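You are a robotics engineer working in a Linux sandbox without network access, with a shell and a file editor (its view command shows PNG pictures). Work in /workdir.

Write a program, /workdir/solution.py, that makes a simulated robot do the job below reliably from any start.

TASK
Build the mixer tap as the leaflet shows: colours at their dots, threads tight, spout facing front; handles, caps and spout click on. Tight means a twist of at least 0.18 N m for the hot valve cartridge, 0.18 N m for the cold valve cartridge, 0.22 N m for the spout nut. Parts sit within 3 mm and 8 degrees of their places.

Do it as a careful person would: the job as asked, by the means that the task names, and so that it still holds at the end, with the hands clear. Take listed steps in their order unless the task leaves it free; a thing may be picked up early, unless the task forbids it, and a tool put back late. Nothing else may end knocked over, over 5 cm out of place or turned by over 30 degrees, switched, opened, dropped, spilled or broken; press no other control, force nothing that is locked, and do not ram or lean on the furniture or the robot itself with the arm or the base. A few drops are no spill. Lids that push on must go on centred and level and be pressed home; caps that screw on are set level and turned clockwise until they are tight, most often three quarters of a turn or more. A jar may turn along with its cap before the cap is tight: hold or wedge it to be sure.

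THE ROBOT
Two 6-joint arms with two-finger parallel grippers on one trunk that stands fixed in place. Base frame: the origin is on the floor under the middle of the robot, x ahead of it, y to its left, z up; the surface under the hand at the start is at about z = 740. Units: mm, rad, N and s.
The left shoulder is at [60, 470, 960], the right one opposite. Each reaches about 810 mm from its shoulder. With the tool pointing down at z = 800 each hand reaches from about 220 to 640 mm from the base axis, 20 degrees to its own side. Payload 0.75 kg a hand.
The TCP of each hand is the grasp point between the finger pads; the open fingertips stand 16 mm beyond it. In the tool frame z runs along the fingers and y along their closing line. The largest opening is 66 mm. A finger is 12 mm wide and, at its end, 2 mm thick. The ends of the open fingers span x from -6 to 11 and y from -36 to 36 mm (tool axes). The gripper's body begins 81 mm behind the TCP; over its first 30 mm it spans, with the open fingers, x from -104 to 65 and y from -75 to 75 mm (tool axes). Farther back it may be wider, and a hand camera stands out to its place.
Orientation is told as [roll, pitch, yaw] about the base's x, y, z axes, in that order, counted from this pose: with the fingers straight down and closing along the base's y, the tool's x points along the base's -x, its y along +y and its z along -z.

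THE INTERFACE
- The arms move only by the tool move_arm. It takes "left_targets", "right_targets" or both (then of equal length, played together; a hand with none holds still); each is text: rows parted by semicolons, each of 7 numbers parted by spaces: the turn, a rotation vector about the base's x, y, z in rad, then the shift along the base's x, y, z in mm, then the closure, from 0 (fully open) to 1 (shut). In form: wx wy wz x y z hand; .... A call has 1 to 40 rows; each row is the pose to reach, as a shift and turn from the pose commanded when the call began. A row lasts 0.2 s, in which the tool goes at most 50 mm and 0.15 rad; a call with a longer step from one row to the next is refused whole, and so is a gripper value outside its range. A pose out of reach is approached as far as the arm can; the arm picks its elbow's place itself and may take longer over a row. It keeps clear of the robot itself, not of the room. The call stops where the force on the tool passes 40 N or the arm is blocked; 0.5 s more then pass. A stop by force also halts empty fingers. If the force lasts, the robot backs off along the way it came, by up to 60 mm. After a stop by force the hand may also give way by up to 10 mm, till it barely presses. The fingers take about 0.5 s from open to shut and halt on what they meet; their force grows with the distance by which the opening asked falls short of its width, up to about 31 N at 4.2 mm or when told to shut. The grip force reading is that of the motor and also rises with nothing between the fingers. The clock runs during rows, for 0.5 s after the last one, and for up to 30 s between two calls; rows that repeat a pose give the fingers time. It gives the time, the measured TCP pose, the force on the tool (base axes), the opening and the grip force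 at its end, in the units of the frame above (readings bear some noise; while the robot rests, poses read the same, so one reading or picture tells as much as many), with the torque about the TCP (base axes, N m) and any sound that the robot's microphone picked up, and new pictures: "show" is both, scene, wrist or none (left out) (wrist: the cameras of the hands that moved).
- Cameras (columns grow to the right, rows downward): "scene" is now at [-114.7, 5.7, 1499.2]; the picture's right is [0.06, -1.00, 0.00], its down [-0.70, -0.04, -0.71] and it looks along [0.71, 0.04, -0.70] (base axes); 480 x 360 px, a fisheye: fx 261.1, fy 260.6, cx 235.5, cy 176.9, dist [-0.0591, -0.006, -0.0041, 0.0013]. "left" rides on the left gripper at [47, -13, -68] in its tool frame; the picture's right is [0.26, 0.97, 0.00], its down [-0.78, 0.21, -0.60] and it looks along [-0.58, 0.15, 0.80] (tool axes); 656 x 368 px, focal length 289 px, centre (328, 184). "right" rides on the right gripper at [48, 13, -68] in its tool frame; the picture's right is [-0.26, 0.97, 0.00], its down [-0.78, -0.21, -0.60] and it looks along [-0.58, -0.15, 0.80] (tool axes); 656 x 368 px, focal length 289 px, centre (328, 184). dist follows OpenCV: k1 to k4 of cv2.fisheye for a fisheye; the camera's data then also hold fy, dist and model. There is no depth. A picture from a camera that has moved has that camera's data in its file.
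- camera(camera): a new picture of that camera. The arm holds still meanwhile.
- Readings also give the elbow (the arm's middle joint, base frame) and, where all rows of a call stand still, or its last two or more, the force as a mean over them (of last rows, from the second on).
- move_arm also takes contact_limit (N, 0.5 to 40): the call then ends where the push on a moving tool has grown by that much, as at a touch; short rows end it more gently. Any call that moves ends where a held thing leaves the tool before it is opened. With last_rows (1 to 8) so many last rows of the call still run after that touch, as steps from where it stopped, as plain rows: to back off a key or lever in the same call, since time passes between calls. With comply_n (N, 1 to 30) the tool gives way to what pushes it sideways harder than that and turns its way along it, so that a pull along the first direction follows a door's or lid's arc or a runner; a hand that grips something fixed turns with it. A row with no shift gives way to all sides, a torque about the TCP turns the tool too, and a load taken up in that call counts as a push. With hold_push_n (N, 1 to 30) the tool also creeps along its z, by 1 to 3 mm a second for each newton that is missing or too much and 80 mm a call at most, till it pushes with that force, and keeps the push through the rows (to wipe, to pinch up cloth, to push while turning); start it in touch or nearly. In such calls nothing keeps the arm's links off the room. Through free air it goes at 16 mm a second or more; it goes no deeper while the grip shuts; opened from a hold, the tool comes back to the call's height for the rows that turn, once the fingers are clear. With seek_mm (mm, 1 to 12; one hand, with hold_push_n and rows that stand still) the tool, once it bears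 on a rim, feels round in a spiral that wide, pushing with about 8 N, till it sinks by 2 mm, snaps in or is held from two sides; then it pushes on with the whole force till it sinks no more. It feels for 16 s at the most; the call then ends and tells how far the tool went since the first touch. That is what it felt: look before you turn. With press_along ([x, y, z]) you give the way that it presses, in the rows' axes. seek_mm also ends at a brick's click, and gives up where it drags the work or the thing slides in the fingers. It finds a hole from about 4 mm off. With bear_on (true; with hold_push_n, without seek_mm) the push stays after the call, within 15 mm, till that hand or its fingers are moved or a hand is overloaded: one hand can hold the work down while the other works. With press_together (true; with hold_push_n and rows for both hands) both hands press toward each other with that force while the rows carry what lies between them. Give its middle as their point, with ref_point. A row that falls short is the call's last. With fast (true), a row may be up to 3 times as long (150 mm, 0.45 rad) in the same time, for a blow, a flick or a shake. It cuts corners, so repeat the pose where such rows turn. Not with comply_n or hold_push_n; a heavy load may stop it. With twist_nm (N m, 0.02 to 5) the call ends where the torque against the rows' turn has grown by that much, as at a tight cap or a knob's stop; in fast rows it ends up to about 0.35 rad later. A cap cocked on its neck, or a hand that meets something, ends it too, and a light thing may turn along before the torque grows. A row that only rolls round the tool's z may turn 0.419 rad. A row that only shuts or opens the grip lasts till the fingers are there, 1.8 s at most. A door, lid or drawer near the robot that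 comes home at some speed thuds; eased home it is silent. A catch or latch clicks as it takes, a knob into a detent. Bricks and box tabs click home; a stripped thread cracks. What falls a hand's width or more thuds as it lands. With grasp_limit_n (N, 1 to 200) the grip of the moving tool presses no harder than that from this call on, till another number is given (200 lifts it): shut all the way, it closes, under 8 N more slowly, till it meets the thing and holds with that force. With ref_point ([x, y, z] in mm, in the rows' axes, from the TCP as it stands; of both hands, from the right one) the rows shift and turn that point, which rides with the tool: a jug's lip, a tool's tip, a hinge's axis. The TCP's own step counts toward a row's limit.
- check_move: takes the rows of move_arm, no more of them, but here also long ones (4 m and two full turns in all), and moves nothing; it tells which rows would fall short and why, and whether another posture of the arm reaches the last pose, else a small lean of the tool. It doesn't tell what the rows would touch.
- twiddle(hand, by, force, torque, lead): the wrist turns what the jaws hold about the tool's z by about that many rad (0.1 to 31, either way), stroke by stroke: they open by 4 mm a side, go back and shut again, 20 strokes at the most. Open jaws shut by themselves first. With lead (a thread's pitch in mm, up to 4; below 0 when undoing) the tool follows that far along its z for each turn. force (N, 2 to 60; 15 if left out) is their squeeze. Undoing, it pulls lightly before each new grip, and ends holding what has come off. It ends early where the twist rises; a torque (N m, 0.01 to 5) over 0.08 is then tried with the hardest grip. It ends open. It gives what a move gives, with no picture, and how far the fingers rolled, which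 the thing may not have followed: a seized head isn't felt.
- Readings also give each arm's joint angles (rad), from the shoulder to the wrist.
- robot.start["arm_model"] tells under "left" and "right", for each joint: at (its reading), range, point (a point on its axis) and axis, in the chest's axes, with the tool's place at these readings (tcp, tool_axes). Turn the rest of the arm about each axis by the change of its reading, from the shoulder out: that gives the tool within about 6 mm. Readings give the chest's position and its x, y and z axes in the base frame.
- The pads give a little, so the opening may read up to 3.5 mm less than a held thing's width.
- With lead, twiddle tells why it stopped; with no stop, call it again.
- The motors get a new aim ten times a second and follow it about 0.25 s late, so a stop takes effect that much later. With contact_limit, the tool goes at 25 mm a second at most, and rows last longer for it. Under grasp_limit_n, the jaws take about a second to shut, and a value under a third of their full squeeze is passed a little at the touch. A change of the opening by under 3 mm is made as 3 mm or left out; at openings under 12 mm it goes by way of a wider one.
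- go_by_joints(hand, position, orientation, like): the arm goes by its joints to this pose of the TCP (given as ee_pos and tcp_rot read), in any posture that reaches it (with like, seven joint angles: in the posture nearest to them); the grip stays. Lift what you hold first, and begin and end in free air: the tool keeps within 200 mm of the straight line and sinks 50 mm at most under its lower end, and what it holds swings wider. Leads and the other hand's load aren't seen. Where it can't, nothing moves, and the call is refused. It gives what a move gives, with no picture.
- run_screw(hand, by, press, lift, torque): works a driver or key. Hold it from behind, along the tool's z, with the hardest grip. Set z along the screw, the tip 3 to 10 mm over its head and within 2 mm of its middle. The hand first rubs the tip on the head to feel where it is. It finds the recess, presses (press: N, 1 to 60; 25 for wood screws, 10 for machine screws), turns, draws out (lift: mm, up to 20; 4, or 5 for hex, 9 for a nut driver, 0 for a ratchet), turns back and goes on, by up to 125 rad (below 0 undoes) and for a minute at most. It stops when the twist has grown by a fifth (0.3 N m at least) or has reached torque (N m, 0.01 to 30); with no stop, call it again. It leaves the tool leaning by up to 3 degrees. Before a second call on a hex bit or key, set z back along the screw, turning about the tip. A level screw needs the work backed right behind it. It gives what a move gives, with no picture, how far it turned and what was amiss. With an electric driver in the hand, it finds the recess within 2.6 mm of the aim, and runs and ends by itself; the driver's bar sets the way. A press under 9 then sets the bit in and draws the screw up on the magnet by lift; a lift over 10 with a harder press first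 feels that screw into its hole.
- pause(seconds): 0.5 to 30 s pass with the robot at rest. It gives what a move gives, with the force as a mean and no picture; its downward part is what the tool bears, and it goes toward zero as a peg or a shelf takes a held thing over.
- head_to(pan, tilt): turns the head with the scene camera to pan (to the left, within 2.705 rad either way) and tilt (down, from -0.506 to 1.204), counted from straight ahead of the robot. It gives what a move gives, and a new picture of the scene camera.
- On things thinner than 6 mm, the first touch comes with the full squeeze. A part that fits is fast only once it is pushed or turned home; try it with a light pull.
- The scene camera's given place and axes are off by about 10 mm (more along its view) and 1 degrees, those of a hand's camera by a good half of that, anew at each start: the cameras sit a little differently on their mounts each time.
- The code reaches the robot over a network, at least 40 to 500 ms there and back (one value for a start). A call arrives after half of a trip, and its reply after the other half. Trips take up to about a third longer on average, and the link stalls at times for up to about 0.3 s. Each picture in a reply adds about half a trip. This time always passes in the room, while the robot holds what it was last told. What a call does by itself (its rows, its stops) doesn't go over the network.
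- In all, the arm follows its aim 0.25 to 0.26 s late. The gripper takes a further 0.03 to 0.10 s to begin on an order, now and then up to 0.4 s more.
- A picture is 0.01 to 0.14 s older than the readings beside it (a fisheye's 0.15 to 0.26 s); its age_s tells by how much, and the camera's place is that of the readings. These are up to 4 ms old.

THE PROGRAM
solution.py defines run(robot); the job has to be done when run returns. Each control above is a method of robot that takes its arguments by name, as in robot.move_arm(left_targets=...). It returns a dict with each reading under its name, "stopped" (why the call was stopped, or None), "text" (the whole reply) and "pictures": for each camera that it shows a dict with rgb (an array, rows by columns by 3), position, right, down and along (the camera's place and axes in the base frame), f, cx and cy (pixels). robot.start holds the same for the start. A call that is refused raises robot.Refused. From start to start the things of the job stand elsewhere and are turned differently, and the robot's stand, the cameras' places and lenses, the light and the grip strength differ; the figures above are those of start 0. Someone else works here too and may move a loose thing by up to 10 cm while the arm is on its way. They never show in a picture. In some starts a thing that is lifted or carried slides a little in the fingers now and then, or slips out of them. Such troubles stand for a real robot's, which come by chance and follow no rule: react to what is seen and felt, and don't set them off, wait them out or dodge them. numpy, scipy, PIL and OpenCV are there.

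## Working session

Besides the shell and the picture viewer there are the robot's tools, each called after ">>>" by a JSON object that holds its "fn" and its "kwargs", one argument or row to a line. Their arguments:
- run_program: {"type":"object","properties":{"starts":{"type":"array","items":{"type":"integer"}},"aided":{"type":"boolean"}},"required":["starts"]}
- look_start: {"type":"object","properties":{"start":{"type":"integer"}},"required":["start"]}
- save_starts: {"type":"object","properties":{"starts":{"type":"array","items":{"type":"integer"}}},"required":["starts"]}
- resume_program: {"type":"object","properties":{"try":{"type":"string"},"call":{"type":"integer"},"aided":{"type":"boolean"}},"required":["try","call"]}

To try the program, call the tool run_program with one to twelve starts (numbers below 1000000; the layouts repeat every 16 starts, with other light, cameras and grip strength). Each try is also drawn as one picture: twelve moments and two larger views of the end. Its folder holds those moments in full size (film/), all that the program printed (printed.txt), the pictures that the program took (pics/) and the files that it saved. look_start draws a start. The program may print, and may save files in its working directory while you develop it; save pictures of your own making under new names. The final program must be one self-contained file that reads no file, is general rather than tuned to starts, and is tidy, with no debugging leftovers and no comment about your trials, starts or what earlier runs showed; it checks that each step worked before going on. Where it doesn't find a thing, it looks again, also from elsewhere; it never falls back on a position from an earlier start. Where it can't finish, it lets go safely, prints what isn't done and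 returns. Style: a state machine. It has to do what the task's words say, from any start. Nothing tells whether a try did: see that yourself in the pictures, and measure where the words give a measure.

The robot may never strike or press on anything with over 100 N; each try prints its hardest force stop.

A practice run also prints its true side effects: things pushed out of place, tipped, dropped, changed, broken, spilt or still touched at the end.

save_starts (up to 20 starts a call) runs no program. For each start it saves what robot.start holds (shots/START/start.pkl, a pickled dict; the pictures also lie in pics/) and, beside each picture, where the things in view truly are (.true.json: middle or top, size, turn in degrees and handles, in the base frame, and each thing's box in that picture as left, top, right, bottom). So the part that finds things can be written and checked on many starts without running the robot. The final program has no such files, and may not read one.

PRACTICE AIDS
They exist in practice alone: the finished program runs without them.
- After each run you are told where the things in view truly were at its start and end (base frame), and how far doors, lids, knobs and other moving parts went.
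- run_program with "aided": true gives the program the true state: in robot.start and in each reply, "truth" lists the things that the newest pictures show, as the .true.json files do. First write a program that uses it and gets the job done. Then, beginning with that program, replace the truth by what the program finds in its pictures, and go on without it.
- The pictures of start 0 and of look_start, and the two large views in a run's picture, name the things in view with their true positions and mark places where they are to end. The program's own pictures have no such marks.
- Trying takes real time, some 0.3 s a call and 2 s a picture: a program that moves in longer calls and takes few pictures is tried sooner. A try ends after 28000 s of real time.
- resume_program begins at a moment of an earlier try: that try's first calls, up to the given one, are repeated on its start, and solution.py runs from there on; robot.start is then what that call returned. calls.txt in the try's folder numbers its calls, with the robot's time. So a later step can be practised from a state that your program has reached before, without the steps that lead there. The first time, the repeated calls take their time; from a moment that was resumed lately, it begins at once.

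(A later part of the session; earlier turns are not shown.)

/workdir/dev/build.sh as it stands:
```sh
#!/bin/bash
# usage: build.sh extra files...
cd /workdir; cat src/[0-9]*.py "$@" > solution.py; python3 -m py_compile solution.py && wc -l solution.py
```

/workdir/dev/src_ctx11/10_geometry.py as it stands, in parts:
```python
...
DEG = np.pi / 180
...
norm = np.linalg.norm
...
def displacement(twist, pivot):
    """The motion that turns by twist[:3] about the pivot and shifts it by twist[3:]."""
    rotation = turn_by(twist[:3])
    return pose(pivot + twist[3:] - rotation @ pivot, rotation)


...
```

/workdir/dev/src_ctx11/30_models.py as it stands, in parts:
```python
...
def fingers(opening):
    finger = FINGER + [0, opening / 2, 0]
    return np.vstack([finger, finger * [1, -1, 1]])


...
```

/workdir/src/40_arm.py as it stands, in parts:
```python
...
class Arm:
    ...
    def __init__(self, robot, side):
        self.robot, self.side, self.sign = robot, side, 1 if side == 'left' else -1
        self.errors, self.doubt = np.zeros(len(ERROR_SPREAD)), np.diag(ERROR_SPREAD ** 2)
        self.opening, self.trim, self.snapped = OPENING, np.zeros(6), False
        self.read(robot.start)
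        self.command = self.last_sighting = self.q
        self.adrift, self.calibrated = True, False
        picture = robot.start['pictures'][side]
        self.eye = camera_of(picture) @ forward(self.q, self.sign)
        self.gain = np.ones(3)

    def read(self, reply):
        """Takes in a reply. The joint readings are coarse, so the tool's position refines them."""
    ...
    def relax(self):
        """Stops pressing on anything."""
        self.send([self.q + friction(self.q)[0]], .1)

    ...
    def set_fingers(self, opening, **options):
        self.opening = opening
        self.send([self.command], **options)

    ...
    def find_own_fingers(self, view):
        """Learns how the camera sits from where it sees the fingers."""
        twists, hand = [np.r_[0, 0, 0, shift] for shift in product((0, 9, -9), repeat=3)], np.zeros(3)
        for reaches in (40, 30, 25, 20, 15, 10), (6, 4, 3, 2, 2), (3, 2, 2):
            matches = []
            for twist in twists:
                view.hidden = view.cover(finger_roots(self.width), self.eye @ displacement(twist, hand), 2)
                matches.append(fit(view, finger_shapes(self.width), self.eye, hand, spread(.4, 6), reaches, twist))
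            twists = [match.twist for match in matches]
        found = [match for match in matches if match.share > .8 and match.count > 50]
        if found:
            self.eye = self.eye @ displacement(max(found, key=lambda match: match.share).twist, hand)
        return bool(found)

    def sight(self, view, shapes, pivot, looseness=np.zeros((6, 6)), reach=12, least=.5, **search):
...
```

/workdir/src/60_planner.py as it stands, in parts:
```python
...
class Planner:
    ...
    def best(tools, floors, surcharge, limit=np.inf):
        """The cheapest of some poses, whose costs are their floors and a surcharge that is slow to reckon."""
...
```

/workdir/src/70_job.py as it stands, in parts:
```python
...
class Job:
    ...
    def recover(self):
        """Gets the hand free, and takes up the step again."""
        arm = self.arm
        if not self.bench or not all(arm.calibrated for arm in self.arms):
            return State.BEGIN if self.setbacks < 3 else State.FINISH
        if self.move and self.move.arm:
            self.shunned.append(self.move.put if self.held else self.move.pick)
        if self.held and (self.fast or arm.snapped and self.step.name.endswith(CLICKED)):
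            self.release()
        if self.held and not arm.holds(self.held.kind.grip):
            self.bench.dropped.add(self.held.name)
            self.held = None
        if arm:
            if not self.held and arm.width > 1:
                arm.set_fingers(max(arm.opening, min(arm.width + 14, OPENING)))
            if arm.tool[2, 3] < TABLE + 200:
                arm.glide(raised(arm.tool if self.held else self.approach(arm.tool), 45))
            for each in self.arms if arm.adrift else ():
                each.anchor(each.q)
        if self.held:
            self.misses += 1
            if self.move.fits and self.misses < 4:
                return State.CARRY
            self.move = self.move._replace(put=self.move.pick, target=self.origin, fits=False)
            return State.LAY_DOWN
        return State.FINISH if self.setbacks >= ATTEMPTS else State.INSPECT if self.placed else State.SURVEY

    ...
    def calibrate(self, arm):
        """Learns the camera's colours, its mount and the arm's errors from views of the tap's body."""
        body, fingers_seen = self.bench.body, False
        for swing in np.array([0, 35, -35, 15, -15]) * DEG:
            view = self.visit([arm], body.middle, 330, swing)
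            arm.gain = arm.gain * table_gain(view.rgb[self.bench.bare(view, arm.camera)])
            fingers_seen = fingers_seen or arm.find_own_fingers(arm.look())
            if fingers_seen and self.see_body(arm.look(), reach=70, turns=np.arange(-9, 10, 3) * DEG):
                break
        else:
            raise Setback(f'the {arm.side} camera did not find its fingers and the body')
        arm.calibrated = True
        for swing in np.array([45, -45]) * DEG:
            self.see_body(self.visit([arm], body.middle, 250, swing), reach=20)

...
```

```bash
cd /workdir; cp -r src dev/src_ctx12; python3 - <<'E'
import re
p='src/40_arm.py'; s=open(p).read()
s=s.replace('''        """Learns how the camera sits from where it sees the fingers."""
''','''        """Learns how the camera sits once two views of the fingers agree on it, and tells whether they do."""
''')
s=s.replace('''        found = [match for match in matches if match.share > .8 and match.count > 50]
        if found:
            self.eye = self.eye @ displacement(max(found, key=lambda match: match.share).twist, hand)
        return bool(found)
''','''        best = max(matches, key=lambda match: match.share * (match.count > 50))
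        if best.share < .75 or best.count <= 50:
            return False
        if all(norm((best.twist - earlier)[3:]) > .5 for earlier in self.mounts):
            self.mounts.append(best.twist)
            return False
        self.eye, self.mounts = self.eye @ displacement(best.twist, hand), []
        return True
''')
s=s.replace('''        self.gain = np.ones(3)
''','''        self.gain, self.mounts = np.ones(3), []
''')
open(p,'w').write(s)
p='src/70_job.py'; s=open(p).read()
s=s.replace("for swing in np.array([0, 35, -35, 15, -15]) * DEG:","for swing in np.array([35, 0, -35, 15, -15, 55, -55]) * DEG:")
open(p,'w').write(s)
E
diff dev/src_ctx12/40_arm.py src/40_arm.py; cat dev/b.sh dev/sum.sh; cat src/60_planner.py
```

```text
35c35
<         self.gain = np.ones(3)
---
>         self.gain, self.mounts = np.ones(3), []
249c249
<         """Learns how the camera sits from where it sees the fingers."""
---
>         """Learns how the camera sits once two views of the fingers agree on it, and tells whether they do."""
257,260c257,264
<         found = [match for match in matches if match.share > .8 and match.count > 50]
<         if found:
<             self.eye = self.eye @ displacement(max(found, key=lambda match: match.share).twist, hand)
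<         return bool(found)
---
>         best = max(matches, key=lambda match: match.share * (match.count > 50))
>         if best.share < .75 or best.count <= 50:
>             return False
>         if all(norm((best.twist - earlier)[3:]) > .5 for earlier in self.mounts):
>             self.mounts.append(best.twist)
>             return False
>         self.eye, self.mounts = self.eye @ displacement(best.twist, hand), []
>         return True
#!/bin/bash
# usage: b.sh [run n] ; extra python in dev/extra.py
cd /workdir; if [ -n "$1" ]; then echo "RESUME = ('$1', $2)" > /tmp/res.py; else echo "RESUME = None" > /tmp/res.py; fi
touch dev/extra.py; dev/build.sh dev/debug.py /tmp/res.py dev/main.py dev/extra.py
#!/bin/bash
# sum.sh run : setbacks per start
for d in /workdir/runs/$1_*; do echo "== $(basename $d) $(grep -a '^left' $d/printed.txt | cut -c1-90)"; awk '{ if (match($0,/\[[0-9]+\]/) && RSTART<4) n=substr($0,RSTART+1,RLENGTH-2)+0; if ($0 ~ /t=[0-9]+ /) step=$4" "$5; if ($0 ~ /^[A-Z_]+: |^The |thud|crack|ALIGN|Traceback|Error/) print "  " n " (" step ") " $0 }' $d/out.txt | sed 's/; the commanded.*//; s/  */ /g' | cut -c1-${W:-140} | awk '{k=$0; sub(/^ *[0-9]+ /,"",k); if (k==p) {c++} else {if (c) print "   x" c+1; c=0; print}; p=k} END {if (c) print "   x" c+1}' | head -${N:-14}; done
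# ---------------------------------------------------------------- choosing arms, grips and ways

NOTCH = 10 * DEG
ROLLS = np.array([0, 10, -10, 20, -20, 27, -27, 33, -33]) * DEG
RELAY_COST = 3.0
NO_LOAD = np.zeros((0, 3))
TRUNK = Thing('trunk', pose())

Choice = namedtuple('Choice', 'cost tool', defaults=(np.inf, None))
Move = namedtuple('Move', 'cost arm thing pick put target fits', defaults=(np.inf,) + (None,) * 6)
Stroke = namedtuple('Stroke', 'cost arm lean turns', defaults=(np.inf, None, 0, ()))


def cheapest(options, nothing):
    return min([nothing, *options], key=lambda option: option.cost)


def grasp(kind, place, turn, lean):
    """The tool pose that holds a part, turned about the part's axis and leaning against it."""
    axes = place[:3, :3] @ attitude(turn, lean)
    middle = apply(place, kind.middle)
    depth = kind.grip.depth if upright(place) else min(6, 1.5 * kind.grip.depth, middle[2] - TABLE - 2) - 8 * abs(axes[2, 1])
    return pose(middle - axes @ pad_point(axes, max(depth, 1)), axes)


def peering(arm, tool):
    """A pose like another from which the camera looks well down: the hand dips, and the wrist rises in its place."""
    dip = ry(max(0, np.arccos(-(tool @ inv(arm.eye))[2, 2]) - 60 * DEG))
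    dipped = tool @ pose(HAND * (dip @ UP - UP), dip)
    return raised(dipped, tool[2, 3] - dipped[2, 3])


def yaw_between(kind, place, target):
    """The turn about its axis that takes a part from the target to a place, and the share that is no symmetry."""
    axes = target[:3, :3].T @ place[:3, :3]
    turn = np.arctan2(axes[1, 0] - axes[0, 1], axes[0, 0] + axes[1, 1])
    return turn, 0.0 if kind.symmetry == ROUND else wrap(turn, 2 * np.pi / kind.symmetry)


def seated(held, target, like):
    """The tool pose that has the held part at the target, turned as nearly as may be like another pose."""
    turn, excess = yaw_between(held.kind, like @ held.place, target)
    return target @ pose(rotation=rz(turn - excess)) @ inv(held.place)


class Planner:
    """Weighs the poses of an arm by its reach and by how clear it stays of a set of things."""

    def __init__(self, things, arms=(), shunned=(), daring=0):
        self.things, self.arms, self.shunned, self.daring = things, arms, shunned, daring

    def gaps(self, points, limit):
        """The gaps between some points and each thing that comes within a limit of them."""
        gaps = [limit]
        for thing in self.things:
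            near = points[((points - thing.middle) ** 2).sum(1) < (thing.kind.extent + limit) ** 2]
            if len(near):
                gaps.append(thing.distance(near).min() + self.daring)
        return np.minimum(gaps, limit)

    def berth(self, arm, q, gripper):
        """The gap that the gripper leaves to the table and to the robot's own body."""
        gap, read = apply(arm.tool_at(q), HOUSING)[:, 2].min() - TABLE, forward(q, arm.sign)
        return gap if read[0, 3] > 460 else min(gap, TRUNK.distance(apply(read, gripper)).min())

    def clearance(self, arm, q, opening, load=NO_LOAD):
        """The least gap that the gripper, the forearm and what is held leave."""
        gripper = np.vstack([HOUSING, fingers(opening), load])
        points = apply(arm.tool_at(q), np.vstack([gripper, forearm(q, arm.sign)]))
        return min(self.gaps(points, 25).min(), self.berth(arm, q, gripper))

    @staticmethod
    def strain(arm, tool):
        """The cost of a pose for the arm itself: a stretched elbow and a straight wrist steer badly."""
        if norm(tool[:3, 3] - HAND * tool[:3, 2] - shoulder(arm.sign)) > 650:
            return np.inf
        q = arm.joints_for(tool)
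        bend = q[2] - ELBOW_OFFSET
        if bend < .3 or (q < JOINT_LOW + JOINT_MARGIN).any() or (q > JOINT_HIGH - JOINT_MARGIN).any():
            return np.inf
        return 8 * max(0, .9 - bend) ** 2 + 6 * max(0, .8 - q[4]) ** 2 + .1 * q[3] ** 2 + .03 * q[5] ** 2

    def effort(self, arm, tool):
        """The cost of working in a pose: a leaning hand gives way, most of all when it leans aside."""
        leaning = tool[:3, 2] @ rz(arm.radial(tool[:3, 3]))
        return self.strain(arm, tool) + 1.5 * leaning[0] ** 2 + 4 * leaning[1] ** 2

    def approach(self, arm, tool, opening, room=4):
        """A pose on the way to another from which the camera sees what is before the fingers, if there is room."""
        for back, up in (38, 12), (25, 25), (12, 38), (60, 10):
            start = raised(tool @ pose(-back * UP), up)
            if all(self.clearance(arm, arm.joints_for(raised(start, height)), opening) > room for height in (0, 30, 60, 90)):
                return start
        return None

    def opening(self, tool, part):
        """How wide to open the fingers for a part: where it is cramped, they share the room that there is."""
        gap = self.gaps(apply(tool, fingers(part.kind.opening)), 5 + self.daring).min() - self.daring
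        return part.kind.opening - min(5 - gap, 4)

    def crowding(self, arm, tool, part):
        """The cost of how near to other things the open hand comes on its way to a part."""
        q = arm.joints_for(tool)
        bulk = apply(tool, np.vstack([HOUSING, forearm(q, arm.sign)]))
        wide = np.r_[self.gaps(bulk, 20), min(self.berth(arm, q, HOUSING), 20)]
        if min(wide.min() - 4, part.distance(bulk).min() - 3) < 0:
            return np.inf
        opening = self.opening(tool, part)
        tips = apply(tool, fingers(opening))
        narrow = self.gaps(tips, 9)
        if min(narrow.min() - 1.5, part.distance(tips).min() + self.daring - 2) < 0:
            return np.inf
        start = Planner(self.things + [part], daring=self.daring).approach(arm, tool, opening)
        if start is None or any(self.clearance(arm, arm.joints_for(raised(tool, up)), opening) < 3 for up in (25, 60)):
            return np.inf
        cramp = (part.kind.opening - opening) / 4
        return 8 * ((1 - wide / 20) ** 2).sum() + 8 * ((1 - narrow / 9) ** 2).sum() + cramp + self.strain(arm, start) / 4

    @staticmethod
    def best(tools, floors, surcharge, limit=np.inf):
        """The cheapest of some poses, whose costs are their floors and a surcharge that is slow to reckon."""
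        choice = Choice()
        for index in np.argsort(floors):
            if floors[index] >= min(choice.cost, limit):
                break
            choice = cheapest([Choice(floors[index] + surcharge(tools[index]), tools[index])], choice)
        return choice

    def vantage(self, arm, target, distance, swing=0.0):
        """A pose from which the camera sees the target from about above, swung that far from straight ahead."""
        tools, floors = [], []
        for turn in range(-40, 41, 20):
            for lean in range(-10, 51, 10):
                tools.append(arm.viewpoint(target, arm.radial(target) + swing + turn * DEG, lean * DEG, distance))
                floors.append(self.strain(arm, tools[-1]) + 2 * (turn / 40) ** 2 + (lean / 20) ** 2)
        return self.best(tools, floors, lambda tool: 0 if self.clearance(arm, arm.joints_for(tool), OPENING) > 20 else np.inf)

    def hold(self, part, stance, limit=np.inf):
        """The best tool pose for an arm, a lean against a part's axis and a turn about it, both in degrees."""
        arm, lean, turn = stance
        if part.kind.symmetry == ROUND and not level(part.place):
            turns = bearing(-part.place[2, :3] * np.sign(lean)) + ROLLS
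        else:
            turns = np.arange(turn, turn + 360, 360 / part.kind.symmetry) * DEG
        tools = [grasp(part.kind, part.place, turn, lean * DEG) for turn in turns
                 if part.place[2, :3] @ attitude(turn, lean * DEG)[:, 2] < (-.55 if part.on_table else -.17)]
        floors = [self.effort(arm, tool) + 12 * tool[2, 1] ** 2 + self.distrust(tool) for tool in tools]
        return self.best(tools, floors, lambda tool: self.crowding(arm, tool, part), limit)

    def holds(self, part, spacing, limit=np.inf):
        """The stances in which a part can be held with their best poses, the cheapest first."""
        turns = {ROUND: [0], 4: [45], 1: [*range(-110, -69, 10), *range(70, 111, 10)]}[part.kind.symmetry]
        found = [(stance, self.hold(part, stance, limit)) for stance in product(self.arms, range(-180, 180, spacing), turns)]
        return sorted((entry for entry in found if entry[1].tool is not None), key=lambda entry: entry[1].cost)

    def distrust(self, tool):
        """The cost of a pose like those in which something went wrong."""
        return 1.5 * sum(norm(turn_of(tool @ inv(other))) < .3 for other in self.shunned)

    def ease(self, part):
        """The cost of the best way to take hold of a part."""
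        return cheapest([choice for _, choice in self.holds(part, 5, 9)], Choice()).cost

    def link(self, holds, part, limit=np.inf):
        """The cheapest move that takes a part in one of some holds to a place."""
        best = Move()
        for stance, first in holds:
            if first.cost < min(best.cost, limit):
                second = self.hold(part, stance, min(best.cost, limit) - first.cost)
                best = cheapest([Move(first.cost + second.cost, stance[0], None, first.tool, second.tool, part.place)], best)
        return best

    def move(self, part, target, spots, spacing, direct):
        """The cheapest move of a part to the target, or else to a spot from which it gets there more easily."""
        if not part.kind.tilts[0] and not upright(part.place):
            return self.righting(part, spots, spacing)
        picks = self.holds(part, spacing)
        best = self.link(picks, Thing(part.name, target))._replace(fits=True) if direct else Move()
        if picks and best.cost > picks[0][1].cost + RELAY_COST:
            puts = self.holds(Thing(part.name, target), spacing)
            for place in [place for spot in spots for place in resting_poses(part.kind, spot, part.kind.tilts[:1])]:
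                between, limit = Thing(part.name, place), min(best.cost - RELAY_COST, picks[0][1].cost + 14)
                rest = self.link(puts, between, limit - picks[0][1].cost).cost
                first = self.link(picks, between, limit - rest)
                best = cheapest([first._replace(cost=first.cost + rest + RELAY_COST)], best)
        return best._replace(thing=part)

    def righting(self, part, spots, spacing):
        """A move that turns a fallen part as far back as the hand can, to let it settle by itself."""
        picks, side = self.holds(part, spacing), part.kind.tilts[1]
        ends = [(0, 0), (25, 0), *([(side, 0), (side + 15, 0)] if part.place[2, 2] < -.5 else [])]
        if all(norm((part.middle - spot)[:2]) > 40 for spot in spots[:2]):
            ends.append((np.arccos(part.place[2, 2]) / DEG, 0))
        for tilt, height in ends + [(25, 40), (85, 45)]:
            places = [raised(place, height) for spot in spots[:2] for place in resting_poses(part.kind, spot, [tilt])]
            move = cheapest([self.link(picks, Thing(part.name, place), 14) for place in places], Move())
            if move.arm:
                return move._replace(cost=move.cost + RELAY_COST + (tilt + height) / 10, thing=part)
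        return Move()

    def tug(self, part):
        """A move that pinches a part however it lies, if need be short of its middle, and pulls it into the open."""
        middle, moves = part.middle, []
        depth = np.clip(middle[2] - TABLE - 1.5, 2, 6)
        for arm, short in product(self.arms, np.array([0, .2, .35, .45]) * part.kind.grip.width):
            spot, radial = middle - short * rz(arm.radial(middle))[:, 0], arm.radial(middle)
            attitudes = [attitude(radial + turn * NOTCH, lean * DEG) for turn in range(36) for lean in range(-52, 53, 4)]
            tools = [pose(spot - axes @ pad_point(axes, depth), axes) for axes in attitudes]
            floors = [self.effort(arm, tool) + self.distrust(tool) + short for tool in tools]
            cost, pick = self.best(tools, floors, lambda tool: self.crowding(arm, tool, part))
            for shift in [*circle(60, 0, count=12), *circle(30, 0, count=12)] if cost < np.inf else ():
                way = [pose(shift * share) for share in (.3, .6, 1)]
                after = 2 * self.effort(arm, way[-1] @ pick) - self.gaps(middle[None] + shift, 70).min() / 15
                if all(self.crowding(arm, slide @ pick, Thing(part.name, slide @ part.place)) < np.inf for slide in way):
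                    moves.append(Move(cost + after, arm, part, pick, way[-1] @ pick))
        return cheapest(moves, Move())

    def pinch(self, part, direction):
        """The arm and the pose with which to close the fingers on an upright part along about that direction."""
        skews = np.array([0, 15, -15, 30, -30, 180, 195, 165, 210, 150]) * DEG
        turns, moves = bearing(direction @ part.place[:3, :3]) + np.pi / 2 + skews, []
        for arm, lean in product(self.arms, np.arange(-5, 6) * NOTCH):
            tools = [grasp(part.kind, part.place, turn, lean) for turn in turns]
            floors = [self.effort(arm, tool) + 6 * np.sin(skew) ** 2 for tool, skew in zip(tools, skews)]
            cost, tool = self.best(tools, floors, lambda tool: self.crowding(arm, tool, part))
            moves.append(Move(cost, arm, part, tool))
        return cheapest(moves, Move())

    def stroke(self, part):
        """The arm, the lean and the clockwise run of turns with which to screw a part in."""
        turns, strokes = -NOTCH * np.arange(36), []
        for arm in self.arms:
            for lean in np.arange(-6, 7) * NOTCH:
                tools = [grasp(part.kind, part.place, turn, lean) for turn in turns]
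                costs = [self.effort(arm, tool) for tool in tools]
                costs = np.tile([cost + self.crowding(arm, tool, part) if cost < 6 else np.inf
                                 for cost, tool in zip(costs, tools)], 2)
                for first in range(36):
                    for count in range(2, 19, 2):
                        run = costs[first:first + count + 1]
                        strokes.append(Stroke(run.mean() + run.max() / 2 + 20 / count, arm, lean,
                                              turns[first] - NOTCH * np.arange(count + 1)))
        return cheapest(strokes, Stroke())

    def way(self, arm, goal, load=NO_LOAD):
        """Joint angles along a way to a pose: up, across at the least height that keeps clear, and down."""
        start, ways = arm.tool, []
        low = max(start[2, 3], goal[2, 3])
        for height in low + np.array([0, 25, 50, 80, 120, 170, 230]):
            up = arm.line(raised(start, height - start[2, 3]))
            down = arm.line(raised(goal, height - goal[2, 3]), goal)[::-1] + [arm.joints_for(goal)]
            across = list(np.linspace(up[-1], down[0], 3 + int(np.abs(down[0] - up[-1]).max() / .04)))
            gap = min(self.clearance(arm, q, max(arm.opening, arm.width), load) for q in across)
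            sag = min(arm.tool_at(q)[2, 3] for q in across) - min(height, TABLE + 45)
            ways.append((min(gap, 20 + sag), up + down))
            if ways[-1][0] >= 18:
                break
        gap, path = max(ways, key=lambda way: way[0])
        if gap < 4:
            raise Setback(f'the {arm.side} arm has no clear way')
        return path
```

```bash
cd /workdir; N=30 dev/sum.sh 078 | head -90; echo "CAP[0] = 3300" > dev/extra.py; dev/b.sh
```

```text
== 078_start109 left [] clock 2077
 278 (blue cartridge) CARRY: the left arm was stopped: stopped in row 4 (left hand): the held thing left the tool
 880 (shroud ) [880] ~~ heard: thud
 880 (shroud ) CARRY: the right arm was stopped: stopped in row 11 (right hand): the held thing left the tool
== 078_start111 left [] clock 1942
 686 (shroud ) FETCH: the shroud is not where it was
 841 (red cap) INSERT: the left hand did not get to its place
== 078_start120 left [] clock 1441
== 078_start121 left [] clock 1587
 253 (blue cartridge) INSERT: the blue cartridge does not go in
 661 (shroud ) INSERT: the shroud does not go in
== 078_start122 left [] clock 1669
== 078_start123 left [] clock 1626
== 078_start124 left [] clock 1918
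 100 (red cartridge) FETCH: the left arm was stopped: stopped in row 4 (left hand): the held thing left the tool
 286 (blue cartridge) INSERT: the blue cartridge does not go in
   x3
== 078_start125 left [] clock 2372
 101 (seal ) FETCH: the right arm was stopped: stopped in row 4 (right hand): the held thing left the tool
 137 (red cartridge) FETCH: the red cartridge is not where it was
 334 (blue cartridge) INSERT: the blue cartridge does not go in
   x2
== 078_start126 left [] clock 1499
== 078_start127 left [] clock 1778
 798 (red handle) FETCH: the red handle is not where it was
== 078_start128 left ['seal', 'seal', 'red cartridge', 'blue cartridge', 'gland ring', 'nut', 'shroud', 's
 46 (seal ) FETCH: the left hand did not get to its place
   x4
 84 (seal ) RECOVER: the left arm was stopped: stopped in row 1 (left hand): the force on the tool passed its limit at 42 N (the readings ar
 93 (seal ) FETCH: the left hand did not get to its place
   x2
 108 (seal ) RECOVER: the left arm was stopped: stopped in row 1 (left hand): the force on the tool passed its limit at 44 N (the readings a
 117 (seal ) FETCH: the left hand did not get to its place
   x6
 181 (seal ) RECOVER: the left arm was stopped: stopped in row 1 (left hand): the force on the tool passed its limit at 57 N (the readings a
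== 078_start129 left [] clock 1493
2018 solution.py
```

```bash
cd /workdir; python3 - <<'E'
p='src/70_job.py'; s=open(p).read()
s=s.replace('''            if not self.held and arm.width > 1:
                arm.set_fingers(max''','''            if not self.held and arm.width > 1:
                arm.relax()
                arm.set_fingers(max''')
open(p,'w').write(s)
E
dev/b.sh
```

```text
2019 solution.py
```

>>> {"fn": "run_program", "kwargs": {
  "starts": [128,130,131,132,133,134,135,136,137,138,139,140],
  "aided": true
}}

```text
start 128: the program ran to its end; ended at 1644 s after 871 calls; force stops 0; side effects: none; picture: runs/079_start128/film.png
truly, at the start (base frame, mm): valve seal middle [314.0, 230.0, 743.0], turned -159.0 degrees; chrome shroud middle [598.0, 248.0, 759.0], turned -87.0 degrees; valve seal middle [335.0, 144.0, 743.0], turned 151.0 degrees; chrome shroud middle [291.0, -142.0, 759.0], turned -52.0 degrees; nylon gland ring middle [474.0, 325.0, 743.0], turned 135.0 degrees; spout nut middle [617.0, -309.0, 750.0], turned -172.0 degrees; swan neck spout middle [539.0, -210.0, 835.0], turned -90.0 degrees; hot valve cartridge middle [645.0, 377.0, 753.0], turned 123.0 degrees; cold valve cartridge middle [414.0, 149.0, 757.0], turned 141.0 degrees; hot cross handle middle [644.0, 101.0, 755.0], turned -165.0 degrees; cold cross handle middle [334.0, -47.0, 755.0], turned 126.0 degrees; hot index cap middle [459.0, 435.0, 746.0], turned 106.0 degrees; cold index cap middle [370.0, 92.0, 746.0], turned -59.0 degrees
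truly, at the end (base frame, mm): chrome shroud middle [490.0, 175.0, 801.0], turned -144.0 degrees; chrome shroud middle [491.0, 24.0, 801.0], turned 105.0 degrees; spout nut middle [490.0, 100.0, 798.0], turned -33.0 degrees; swan neck spout middle [451.0, 99.0, 865.0], turned -89.0 degrees; hot cross handle middle [490.0, 176.0, 841.0], turned -86.0 degrees; cold cross handle middle [490.0, 24.0, 841.0], turned -180.0 degrees; cold index cap middle [490.0, 24.0, 856.0], turned -1.0 degrees
left [] clock 1644
real 1678 cpu 86 calls 871

start 130: the program ran to its end; ended at 1864 s after 902 calls; force stops 0; side effects: none; picture: runs/079_start130/film.png
truly, at the start (base frame, mm): valve seal middle [429.0, 345.0, 743.0], turned 142.0 degrees; chrome shroud middle [647.0, 362.0, 759.0], turned -46.0 degrees; valve seal middle [426.0, -137.0, 743.0], turned 47.0 degrees; chrome shroud middle [369.0, -253.0, 759.0], turned 178.0 degrees; nylon gland ring middle [520.0, -179.0, 743.0], turned -3.0 degrees; spout nut middle [698.0, -201.0, 750.0], turned -91.0 degrees; swan neck spout middle [539.0, -260.0, 835.0], turned -90.0 degrees; hot valve cartridge middle [445.0, 434.0, 753.0], turned 127.0 degrees; cold valve cartridge middle [506.0, 208.0, 753.0], turned 150.0 degrees; hot cross handle middle [333.0, 200.0, 755.0], turned -49.0 degrees; cold cross handle middle [283.0, -227.0, 755.0], turned -32.0 degrees; hot index cap middle [590.0, 57.0, 746.0], turned -103.0 degrees; cold index cap middle [599.0, -54.0, 746.0], turned -41.0 degrees
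truly, at the end (base frame, mm): chrome shroud middle [491.0, 126.0, 801.0], turned -65.0 degrees; chrome shroud middle [490.0, -26.0, 801.0], turned -1.0 degrees; spout nut middle [490.0, 50.0, 798.0], turned -41.0 degrees; swan neck spout middle [451.0, 49.0, 865.0], turned -89.0 degrees; hot cross handle middle [490.0, 126.0, 841.0], turned -180.0 degrees; cold cross handle middle [490.0, -26.0, 841.0], turned 180.0 degrees; hot index cap middle [490.0, 126.0, 856.0], turned 78.0 degrees; cold index cap middle [490.0, -26.0, 856.0], turned -99.0 degrees
left [] clock 1864
real 1785 cpu 89 calls 902

start 131: the program ran to its end; ended at 1643 s after 900 calls; force stops 0; side effects: none; picture: runs/079_start131/film.png
truly, at the start (base frame, mm): valve seal middle [289.0, 185.0, 743.0], turned 174.0 degrees; chrome shroud middle [312.0, 5.0, 759.0], turned -98.0 degrees; valve seal middle [393.0, 41.0, 743.0], turned 17.0 degrees; chrome shroud middle [427.0, -182.0, 759.0], turned -141.0 degrees; nylon gland ring middle [419.0, 288.0, 743.0], turned -18.0 degrees; spout nut middle [367.0, 149.0, 750.0], turned -75.0 degrees; swan neck spout middle [539.0, -260.0, 835.0], turned -90.0 degrees; cold valve cartridge middle [577.0, 21.0, 753.0], turned 3.0 degrees; hot cross handle middle [624.0, 150.0, 755.0], turned -142.0 degrees; cold cross handle middle [287.0, -266.0, 755.0], turned -20.0 degrees; hot index cap middle [627.0, 225.0, 746.0], turned -112.0 degrees; cold index cap middle [527.0, -165.0, 746.0], turned 125.0 degrees
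truly, at the end (base frame, mm): chrome shroud middle [490.0, 126.0, 801.0], turned -79.0 degrees; chrome shroud middle [490.0, -25.0, 801.0], turned 27.0 degrees; spout nut middle [490.0, 50.0, 798.0], turned 134.0 degrees; swan neck spout middle [451.0, 48.0, 865.0], turned -88.0 degrees; hot cross handle middle [490.0, 126.0, 841.0], turned -180.0 degrees; cold cross handle middle [490.0, -26.0, 841.0], turned -180.0 degrees; hot index cap middle [490.0, 126.0, 856.0], turned -133.0 degrees; cold index cap middle [490.0, -26.0, 856.0], turned -144.0 degrees
left [] clock 1643
real 1638 cpu 94 calls 900

start 132: the program ran to its end; ended at 1534 s after 844 calls; force stops 0; side effects: none; picture: runs/079_start132/film.png
truly, at the start (base frame, mm): chrome shroud middle [427.0, 458.0, 759.0], turned 64.0 degrees; valve seal middle [604.0, 140.0, 743.0], turned -167.0 degrees; chrome shroud middle [441.0, -91.0, 759.0], turned 30.0 degrees; nylon gland ring middle [432.0, 334.0, 743.0], turned -37.0 degrees; spout nut middle [353.0, 205.0, 750.0], turned -152.0 degrees; swan neck spout middle [539.0, -160.0, 835.0], turned -90.0 degrees; hot valve cartridge middle [406.0, 89.0, 753.0], turned 13.0 degrees; cold valve cartridge middle [610.0, 436.0, 753.0], turned 131.0 degrees; hot cross handle middle [316.0, 438.0, 755.0], turned 5.0 degrees; cold cross handle middle [574.0, -44.0, 755.0], turned 0.0 degrees; hot index cap middle [373.0, 299.0, 746.0], turned -135.0 degrees; cold index cap middle [369.0, 101.0, 746.0], turned 8.0 degrees
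truly, at the end (base frame, mm): chrome shroud middle [490.0, 226.0, 801.0], turned 37.0 degrees; chrome shroud middle [491.0, 74.0, 801.0], turned 0.0 degrees; spout nut middle [490.0, 150.0, 798.0], turned -151.0 degrees; swan neck spout middle [451.0, 151.0, 865.0], turned -92.0 degrees; hot cross handle middle [490.0, 226.0, 841.0], turned 0.0 degrees; cold cross handle middle [490.0, 74.0, 841.0], turned 0.0 degrees; cold index cap middle [490.0, 74.0, 856.0], turned 68.0 degrees
left [] clock 1534
real 1601 cpu 96 calls 844

start 133: the program ran to its end; ended at 1780 s after 914 calls; force stops 0; side effects: none; picture: runs/079_start133/film.png
truly, at the start (base frame, mm): valve seal middle [296.0, 253.0, 743.0], turned -82.0 degrees; chrome shroud middle [367.0, 87.0, 759.0], turned -93.0 degrees; valve seal middle [289.0, 192.0, 743.0], turned -33.0 degrees; chrome shroud middle [462.0, -120.0, 759.0], turned -122.0 degrees; nylon gland ring middle [566.0, 31.0, 743.0], turned -162.0 degrees; spout nut middle [297.0, 71.0, 750.0], turned -52.0 degrees; swan neck spout middle [539.0, -210.0, 835.0], turned -90.0 degrees; hot valve cartridge middle [323.0, 330.0, 753.0], turned -32.0 degrees; cold valve cartridge middle [646.0, 146.0, 753.0], turned 145.0 degrees; hot cross handle middle [638.0, 375.0, 755.0], turned 45.0 degrees; cold cross handle middle [326.0, -154.0, 755.0], turned -151.0 degrees; cold index cap middle [624.0, 75.0, 746.0], turned 43.0 degrees
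truly, at the end (base frame, mm): chrome shroud middle [490.0, 176.0, 801.0], turned -75.0 degrees; chrome shroud middle [490.0, 24.0, 801.0], turned -62.0 degrees; spout nut middle [490.0, 100.0, 798.0], turned -83.0 degrees; swan neck spout middle [451.0, 99.0, 865.0], turned -89.0 degrees; hot cross handle middle [490.0, 176.0, 841.0], turned -1.0 degrees; cold cross handle middle [490.0, 24.0, 841.0], turned 1.0 degrees; cold index cap middle [490.0, 24.0, 856.0], turned 61.0 degrees
left [] clock 1780
real 1724 cpu 104 calls 914

start 134: the program ran to its end; ended at 1734 s after 964 calls; force stops 0; side effects: none; picture: runs/079_start134/film.png
truly, at the start (base frame, mm): valve seal middle [573.0, 165.0, 743.0], turned -28.0 degrees; chrome shroud middle [439.0, 282.0, 759.0], turned 96.0 degrees; valve seal middle [325.0, -18.0, 743.0], turned -123.0 degrees; chrome shroud middle [482.0, -199.0, 759.0], turned 45.0 degrees; nylon gland ring middle [368.0, 86.0, 743.0], turned -171.0 degrees; spout nut middle [645.0, 105.0, 750.0], turned 173.0 degrees; swan neck spout middle [539.0, -310.0, 835.0], turned -90.0 degrees; hot valve cartridge middle [308.0, 104.0, 753.0], turned -139.0 degrees; cold valve cartridge middle [372.0, 219.0, 753.0], turned 75.0 degrees; hot cross handle middle [667.0, 306.0, 755.0], turned 137.0 degrees; cold cross handle middle [287.0, -253.0, 755.0], turned 136.0 degrees; hot index cap middle [589.0, -6.0, 746.0], turned -49.0 degrees; cold index cap middle [623.0, -420.0, 746.0], turned 91.0 degrees
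truly, at the end (base frame, mm): chrome shroud middle [490.0, 76.0, 801.0], turned 156.0 degrees; chrome shroud middle [491.0, -76.0, 801.0], turned 64.0 degrees; spout nut middle [490.0, 0.0, 798.0], turned 148.0 degrees; swan neck spout middle [451.0, -1.0, 865.0], turned -89.0 degrees; hot cross handle middle [490.0, 76.0, 841.0], turned 90.0 degrees; cold cross handle middle [490.0, -76.0, 841.0], turned -90.0 degrees; hot index cap middle [490.0, 76.0, 856.0], turned -149.0 degrees; cold index cap middle [490.0, -76.0, 856.0], turned 132.0 degrees
left [] clock 1734
real 1777 cpu 84 calls 964

start 135: the program ran to its end; ended at 1575 s after 833 calls; force stops 0; side effects: none; picture: runs/079_start135/film.png
truly, at the start (base frame, mm): chrome shroud middle [549.0, 184.0, 759.0], turned 38.0 degrees; chrome shroud middle [511.0, -94.0, 759.0], turned 134.0 degrees; nylon gland ring middle [572.0, 37.0, 743.0], turned -131.0 degrees; spout nut middle [587.0, -137.0, 750.0], turned 96.0 degrees; swan neck spout middle [489.0, -260.0, 835.0], turned -90.0 degrees; hot valve cartridge middle [319.0, 97.0, 753.0], turned 3.0 degrees; cold valve cartridge middle [298.0, 259.0, 753.0], turned -9.0 degrees; hot cross handle middle [282.0, 388.0, 755.0], turned 84.0 degrees; cold cross handle middle [425.0, -155.0, 755.0], turned 180.0 degrees; cold index cap middle [393.0, -232.0, 746.0], turned -34.0 degrees; leaflet middle [723.0, 119.0, 873.0], turned -91.0 degrees
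truly, at the end (base frame, mm): chrome shroud middle [440.0, 125.0, 801.0], turned 32.0 degrees; chrome shroud middle [440.0, -26.0, 801.0], turned -176.0 degrees; spout nut middle [440.0, 50.0, 798.0], turned 94.0 degrees; swan neck spout middle [401.0, 49.0, 865.0], turned -89.0 degrees; hot cross handle middle [440.0, 126.0, 841.0], turned 0.0 degrees; cold cross handle middle [440.0, -26.0, 841.0], turned -90.0 degrees; hot index cap middle [440.0, 126.0, 856.0], turned 132.0 degrees; cold index cap middle [440.0, -26.0, 856.0], turned 106.0 degrees
left [] clock 1575
real 1646 cpu 95 calls 833

start 136: the program ran to its end; ended at 1545 s after 800 calls; force stops 0; side effects: none; picture: runs/079_start136/film.png
truly, at the start (base frame, mm): valve seal middle [584.0, 195.0, 743.0], turned -36.0 degrees; chrome shroud middle [242.0, 140.0, 759.0], turned 46.0 degrees; valve seal middle [430.0, -160.0, 743.0], turned 127.0 degrees; chrome shroud middle [298.0, -33.0, 759.0], turned -75.0 degrees; nylon gland ring middle [256.0, -98.0, 743.0], turned 71.0 degrees; spout nut middle [558.0, 4.0, 750.0], turned -60.0 degrees; swan neck spout middle [489.0, -210.0, 835.0], turned -90.0 degrees; hot valve cartridge middle [323.0, 76.0, 753.0], turned 6.0 degrees; cold valve cartridge middle [579.0, 116.0, 753.0], turned -58.0 degrees; hot cross handle middle [391.0, 322.0, 755.0], turned 90.0 degrees; cold cross handle middle [442.0, -322.0, 755.0], turned 47.0 degrees; cold index cap middle [357.0, 234.0, 746.0], turned 159.0 degrees
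truly, at the end (base frame, mm): chrome shroud middle [440.0, 23.0, 801.0], turned 176.0 degrees; chrome shroud middle [440.0, 176.0, 801.0], turned -34.0 degrees; spout nut middle [440.0, 100.0, 798.0], turned -96.0 degrees; swan neck spout middle [401.0, 99.0, 865.0], turned -89.0 degrees; hot cross handle middle [440.0, 176.0, 841.0], turned 90.0 degrees; cold cross handle middle [440.0, 24.0, 841.0], turned 0.0 degrees; cold index cap middle [440.0, 24.0, 856.0], turned 100.0 degrees
left [] clock 1545
real 1585 cpu 91 calls 800

start 137: the program ran to its end; ended at 1640 s after 847 calls; force stops 0; side effects: none; picture: runs/079_start137/film.png
truly, at the start (base frame, mm): chrome shroud middle [626.0, -31.0, 759.0], turned -50.0 degrees; valve seal middle [635.0, 113.0, 743.0], turned 175.0 degrees; chrome shroud middle [499.0, -105.0, 759.0], turned -11.0 degrees; spout nut middle [572.0, 158.0, 750.0], turned -62.0 degrees; swan neck spout middle [539.0, -210.0, 835.0], turned -90.0 degrees; hot valve cartridge middle [392.0, 56.0, 753.0], turned -130.0 degrees; cold valve cartridge middle [537.0, 473.0, 753.0], turned -122.0 degrees; hot cross handle middle [411.0, 365.0, 755.0], turned 150.0 degrees; cold cross handle middle [369.0, -135.0, 755.0], turned 55.0 degrees; hot index cap middle [333.0, 341.0, 746.0], turned -170.0 degrees
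truly, at the end (base frame, mm): chrome shroud middle [490.0, 24.0, 801.0], turned -69.0 degrees; chrome shroud middle [490.0, 176.0, 801.0], turned 93.0 degrees; spout nut middle [490.0, 100.0, 798.0], turned -71.0 degrees; swan neck spout middle [451.0, 99.0, 865.0], turned -89.0 degrees; hot cross handle middle [490.0, 176.0, 841.0], turned 90.0 degrees; cold cross handle middle [490.0, 24.0, 841.0], turned -89.0 degrees; cold index cap middle [490.0, 24.0, 856.0], turned -131.0 degrees
left [] clock 1640
real 1634 cpu 79 calls 847

start 138: the program ran to its end; ended at 1758 s after 885 calls; force stops 0; side effects: none; picture: runs/079_start138/film.png
truly, at the start (base frame, mm): valve seal middle [620.0, 137.0, 743.0], turned -10.0 degrees; chrome shroud middle [605.0, 361.0, 759.0], turned 114.0 degrees; valve seal middle [527.0, 192.0, 743.0], turned 78.0 degrees; chrome shroud middle [514.0, -117.0, 759.0], turned -17.0 degrees; nylon gland ring middle [588.0, -25.0, 743.0], turned 145.0 degrees; spout nut middle [412.0, -265.0, 750.0], turned -78.0 degrees; swan neck spout middle [489.0, -210.0, 835.0], turned -90.0 degrees; hot valve cartridge middle [589.0, 84.0, 753.0], turned 106.0 degrees; cold valve cartridge middle [563.0, 489.0, 753.0], turned -47.0 degrees; hot cross handle middle [296.0, 258.0, 755.0], turned -56.0 degrees; cold cross handle middle [290.0, -123.0, 755.0], turned 117.0 degrees; cold index cap middle [303.0, 147.0, 746.0], turned -46.0 degrees
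truly, at the end (base frame, mm): chrome shroud middle [441.0, 176.0, 801.0], turned 84.0 degrees; chrome shroud middle [440.0, 24.0, 801.0], turned 63.0 degrees; spout nut middle [440.0, 100.0, 798.0], turned -164.0 degrees; swan neck spout middle [401.0, 99.0, 865.0], turned -89.0 degrees; hot cross handle middle [440.0, 176.0, 841.0], turned -90.0 degrees; cold cross handle middle [440.0, 24.0, 841.0], turned -91.0 degrees; cold index cap middle [440.0, 24.0, 856.0], turned 154.0 degrees
left [] clock 1758
real 1741 cpu 105 calls 885

start 139: the program ran to its end; ended at 1650 s after 869 calls; force stops 0; side effects: none; picture: runs/079_start139/film.png
truly, at the start (base frame, mm): valve seal middle [418.0, 287.0, 743.0], turned -85.0 degrees; chrome shroud middle [289.0, 288.0, 759.0], turned 179.0 degrees; valve seal middle [621.0, 132.0, 743.0], turned 121.0 degrees; chrome shroud middle [484.0, -155.0, 759.0], turned -178.0 degrees; nylon gland ring middle [412.0, -154.0, 743.0], turned 154.0 degrees; spout nut middle [379.0, -7.0, 750.0], turned -56.0 degrees; swan neck spout middle [539.0, -260.0, 835.0], turned -90.0 degrees; hot valve cartridge middle [355.0, 169.0, 753.0], turned -87.0 degrees; cold valve cartridge middle [471.0, 453.0, 754.0], turned -43.0 degrees; hot cross handle middle [613.0, 244.0, 755.0], turned 75.0 degrees; cold cross handle middle [311.0, -103.0, 755.0], turned 58.0 degrees; hot index cap middle [384.0, 76.0, 746.0], turned -176.0 degrees
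truly, at the end (base frame, mm): chrome shroud middle [490.0, 126.0, 801.0], turned 78.0 degrees; chrome shroud middle [491.0, -25.0, 801.0], turned -130.0 degrees; spout nut middle [490.0, 50.0, 798.0], turned -78.0 degrees; swan neck spout middle [451.0, 49.0, 865.0], turned -88.0 degrees; hot cross handle middle [490.0, 126.0, 841.0], turned 89.0 degrees; cold cross handle middle [490.0, -26.0, 841.0], turned 180.0 degrees; hot index cap middle [490.0, 126.0, 856.0], turned 173.0 degrees
left [] clock 1650
real 1668 cpu 80 calls 869

start 140: the program ran to its end; ended at 1793 s after 954 calls; force stops 0; side effects: none; picture: runs/079_start140/film.png
truly, at the start (base frame, mm): valve seal middle [280.0, 255.0, 743.0], turned -86.0 degrees; chrome shroud middle [300.0, 157.0, 759.0], turned -144.0 degrees; valve seal middle [270.0, 60.0, 743.0], turned -51.0 degrees; chrome shroud middle [337.0, -252.0, 759.0], turned 60.0 degrees; nylon gland ring middle [631.0, 63.0, 743.0], turned -85.0 degrees; spout nut middle [644.0, -70.0, 750.0], turned -36.0 degrees; swan neck spout middle [539.0, -260.0, 835.0], turned -90.0 degrees; hot valve cartridge middle [409.0, 181.0, 753.0], turned 144.0 degrees; cold valve cartridge middle [645.0, 319.0, 753.0], turned 150.0 degrees; hot cross handle middle [392.0, 361.0, 755.0], turned 72.0 degrees; cold cross handle middle [356.0, -62.0, 755.0], turned -60.0 degrees; hot index cap middle [672.0, 260.0, 746.0], turned -119.0 degrees; cold index cap middle [421.0, 71.0, 746.0], turned -4.0 degrees
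truly, at the end (base frame, mm): chrome shroud middle [491.0, 126.0, 801.0], turned -95.0 degrees; chrome shroud middle [490.0, -26.0, 801.0], turned -175.0 degrees; spout nut middle [490.0, 50.0, 798.0], turned -58.0 degrees; swan neck spout middle [451.0, 49.0, 865.0], turned -89.0 degrees; hot cross handle middle [490.0, 126.0, 841.0], turned 180.0 degrees; cold cross handle middle [490.0, -26.0, 841.0], turned 1.0 degrees; cold index cap middle [490.0, -26.0, 856.0], turned -54.0 degrees
left [] clock 1793
real 1836 cpu 95 calls 954
```

```bash
cd /workdir; N=12 dev/sum.sh 079; python3 dev/ends.py 079; cat dev/ends.py; cat dev/final.py
```

```text
== 079_start128 left [] clock 1644
 616 (shroud ) FETCH: the shroud is not where it was
== 079_start130 left [] clock 1864
== 079_start131 left [] clock 1643
 143 (red cartridge) INSERT: the red cartridge does not go in
   x2
== 079_start132 left [] clock 1534
 700 (blue handle) FETCH: the left fingers did not close well on the part
== 079_start133 left [] clock 1780
 141 (seal ) CARRY: the left arm was stopped: stopped in row 7 (left hand): the held thing left the tool
== 079_start134 left [] clock 1734
== 079_start135 left [] clock 1575
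 84 (seal ) FETCH: the right fingers did not close well on the part
== 079_start136 left [] clock 1545
 107 (red cartridge) FETCH: the red cartridge is not where it was
== 079_start137 left [] clock 1640
== 079_start138 left [] clock 1758
 108 (red cartridge) FETCH: the red cartridge is not where it was
 435 (gland ring) INSERT: the right hand did not get to its place
 650 (shroud ) INSERT: the shroud does not go in
 736 (blue handle) INSERT: the blue handle does not go in
   x2
 758 (blue handle) INSERT: the right hand did not get to its place
== 079_start139 left [] clock 1650
== 079_start140 left [] clock 1793
 723 (shroud ) CARRY: the right arm was stopped: stopped in row 4 (right hand): the held thing left the tool
import sys, glob, cv2, numpy as np, re, os
run=sys.argv[1]; rows=[]
for d in sorted(glob.glob(f'/workdir/runs/{run}_start*'), key=lambda d:int(d.split('start')[-1])):
    fs=[f for f in sorted(glob.glob(d+'/pics/*.png'), key=lambda f:int(os.path.basename(f).split('_')[0])) if 'scene' not in f][-2:]
    ims=[]
    for f in fs:
        im=cv2.imread(f)[::-1,::-1][130:368,178:478].astype(np.float32)
        im=(255*(im/np.percentile(im,99.5)).clip(0,1)**.8).astype(np.uint8)
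        im=np.ascontiguousarray(im); cv2.putText(im,d.split('start')[-1]+' '+os.path.basename(f)[:-4],(3,14),0,.5,(0,255,255),1); ims.append(im)
    rows.append(np.hstack(ims))
while len(rows)%3: rows.append(np.zeros_like(rows[0]))
cv2.imwrite('/workdir/pics/m.png',np.vstack([np.hstack(rows[i:i+3]) for i in range(0,len(rows),3)]))
import glob, ast, re
parts=[open(f).read().strip('\n') for f in sorted(glob.glob('/workdir/src/[0-9]*.py'))]
s='\n\n\n'.join(parts)+'\n'
open('/workdir/solution.py','w').write(s)
t=ast.parse(s)
names=set()
for n in ast.walk(t):
    if isinstance(n,(ast.FunctionDef,ast.ClassDef)): names.add(n.name)
    if isinstance(n,ast.Name) and isinstance(n.ctx,ast.Store): names.add(n.id)
    if isinstance(n,ast.Attribute) and isinstance(n.ctx,ast.Store): names.add(n.attr)
    if isinstance(n,ast.alias): names.add(n.asname or n.name)
print('used once:',[n for n in sorted(names) if len(re.findall(r'\b'+re.escape(n)+r'\b',s))<2])
print(len(s.splitlines()),'lines; longest',max(map(len,s.splitlines())), 'over 120:',sum(len(l)>120 for l in s.splitlines()))
```

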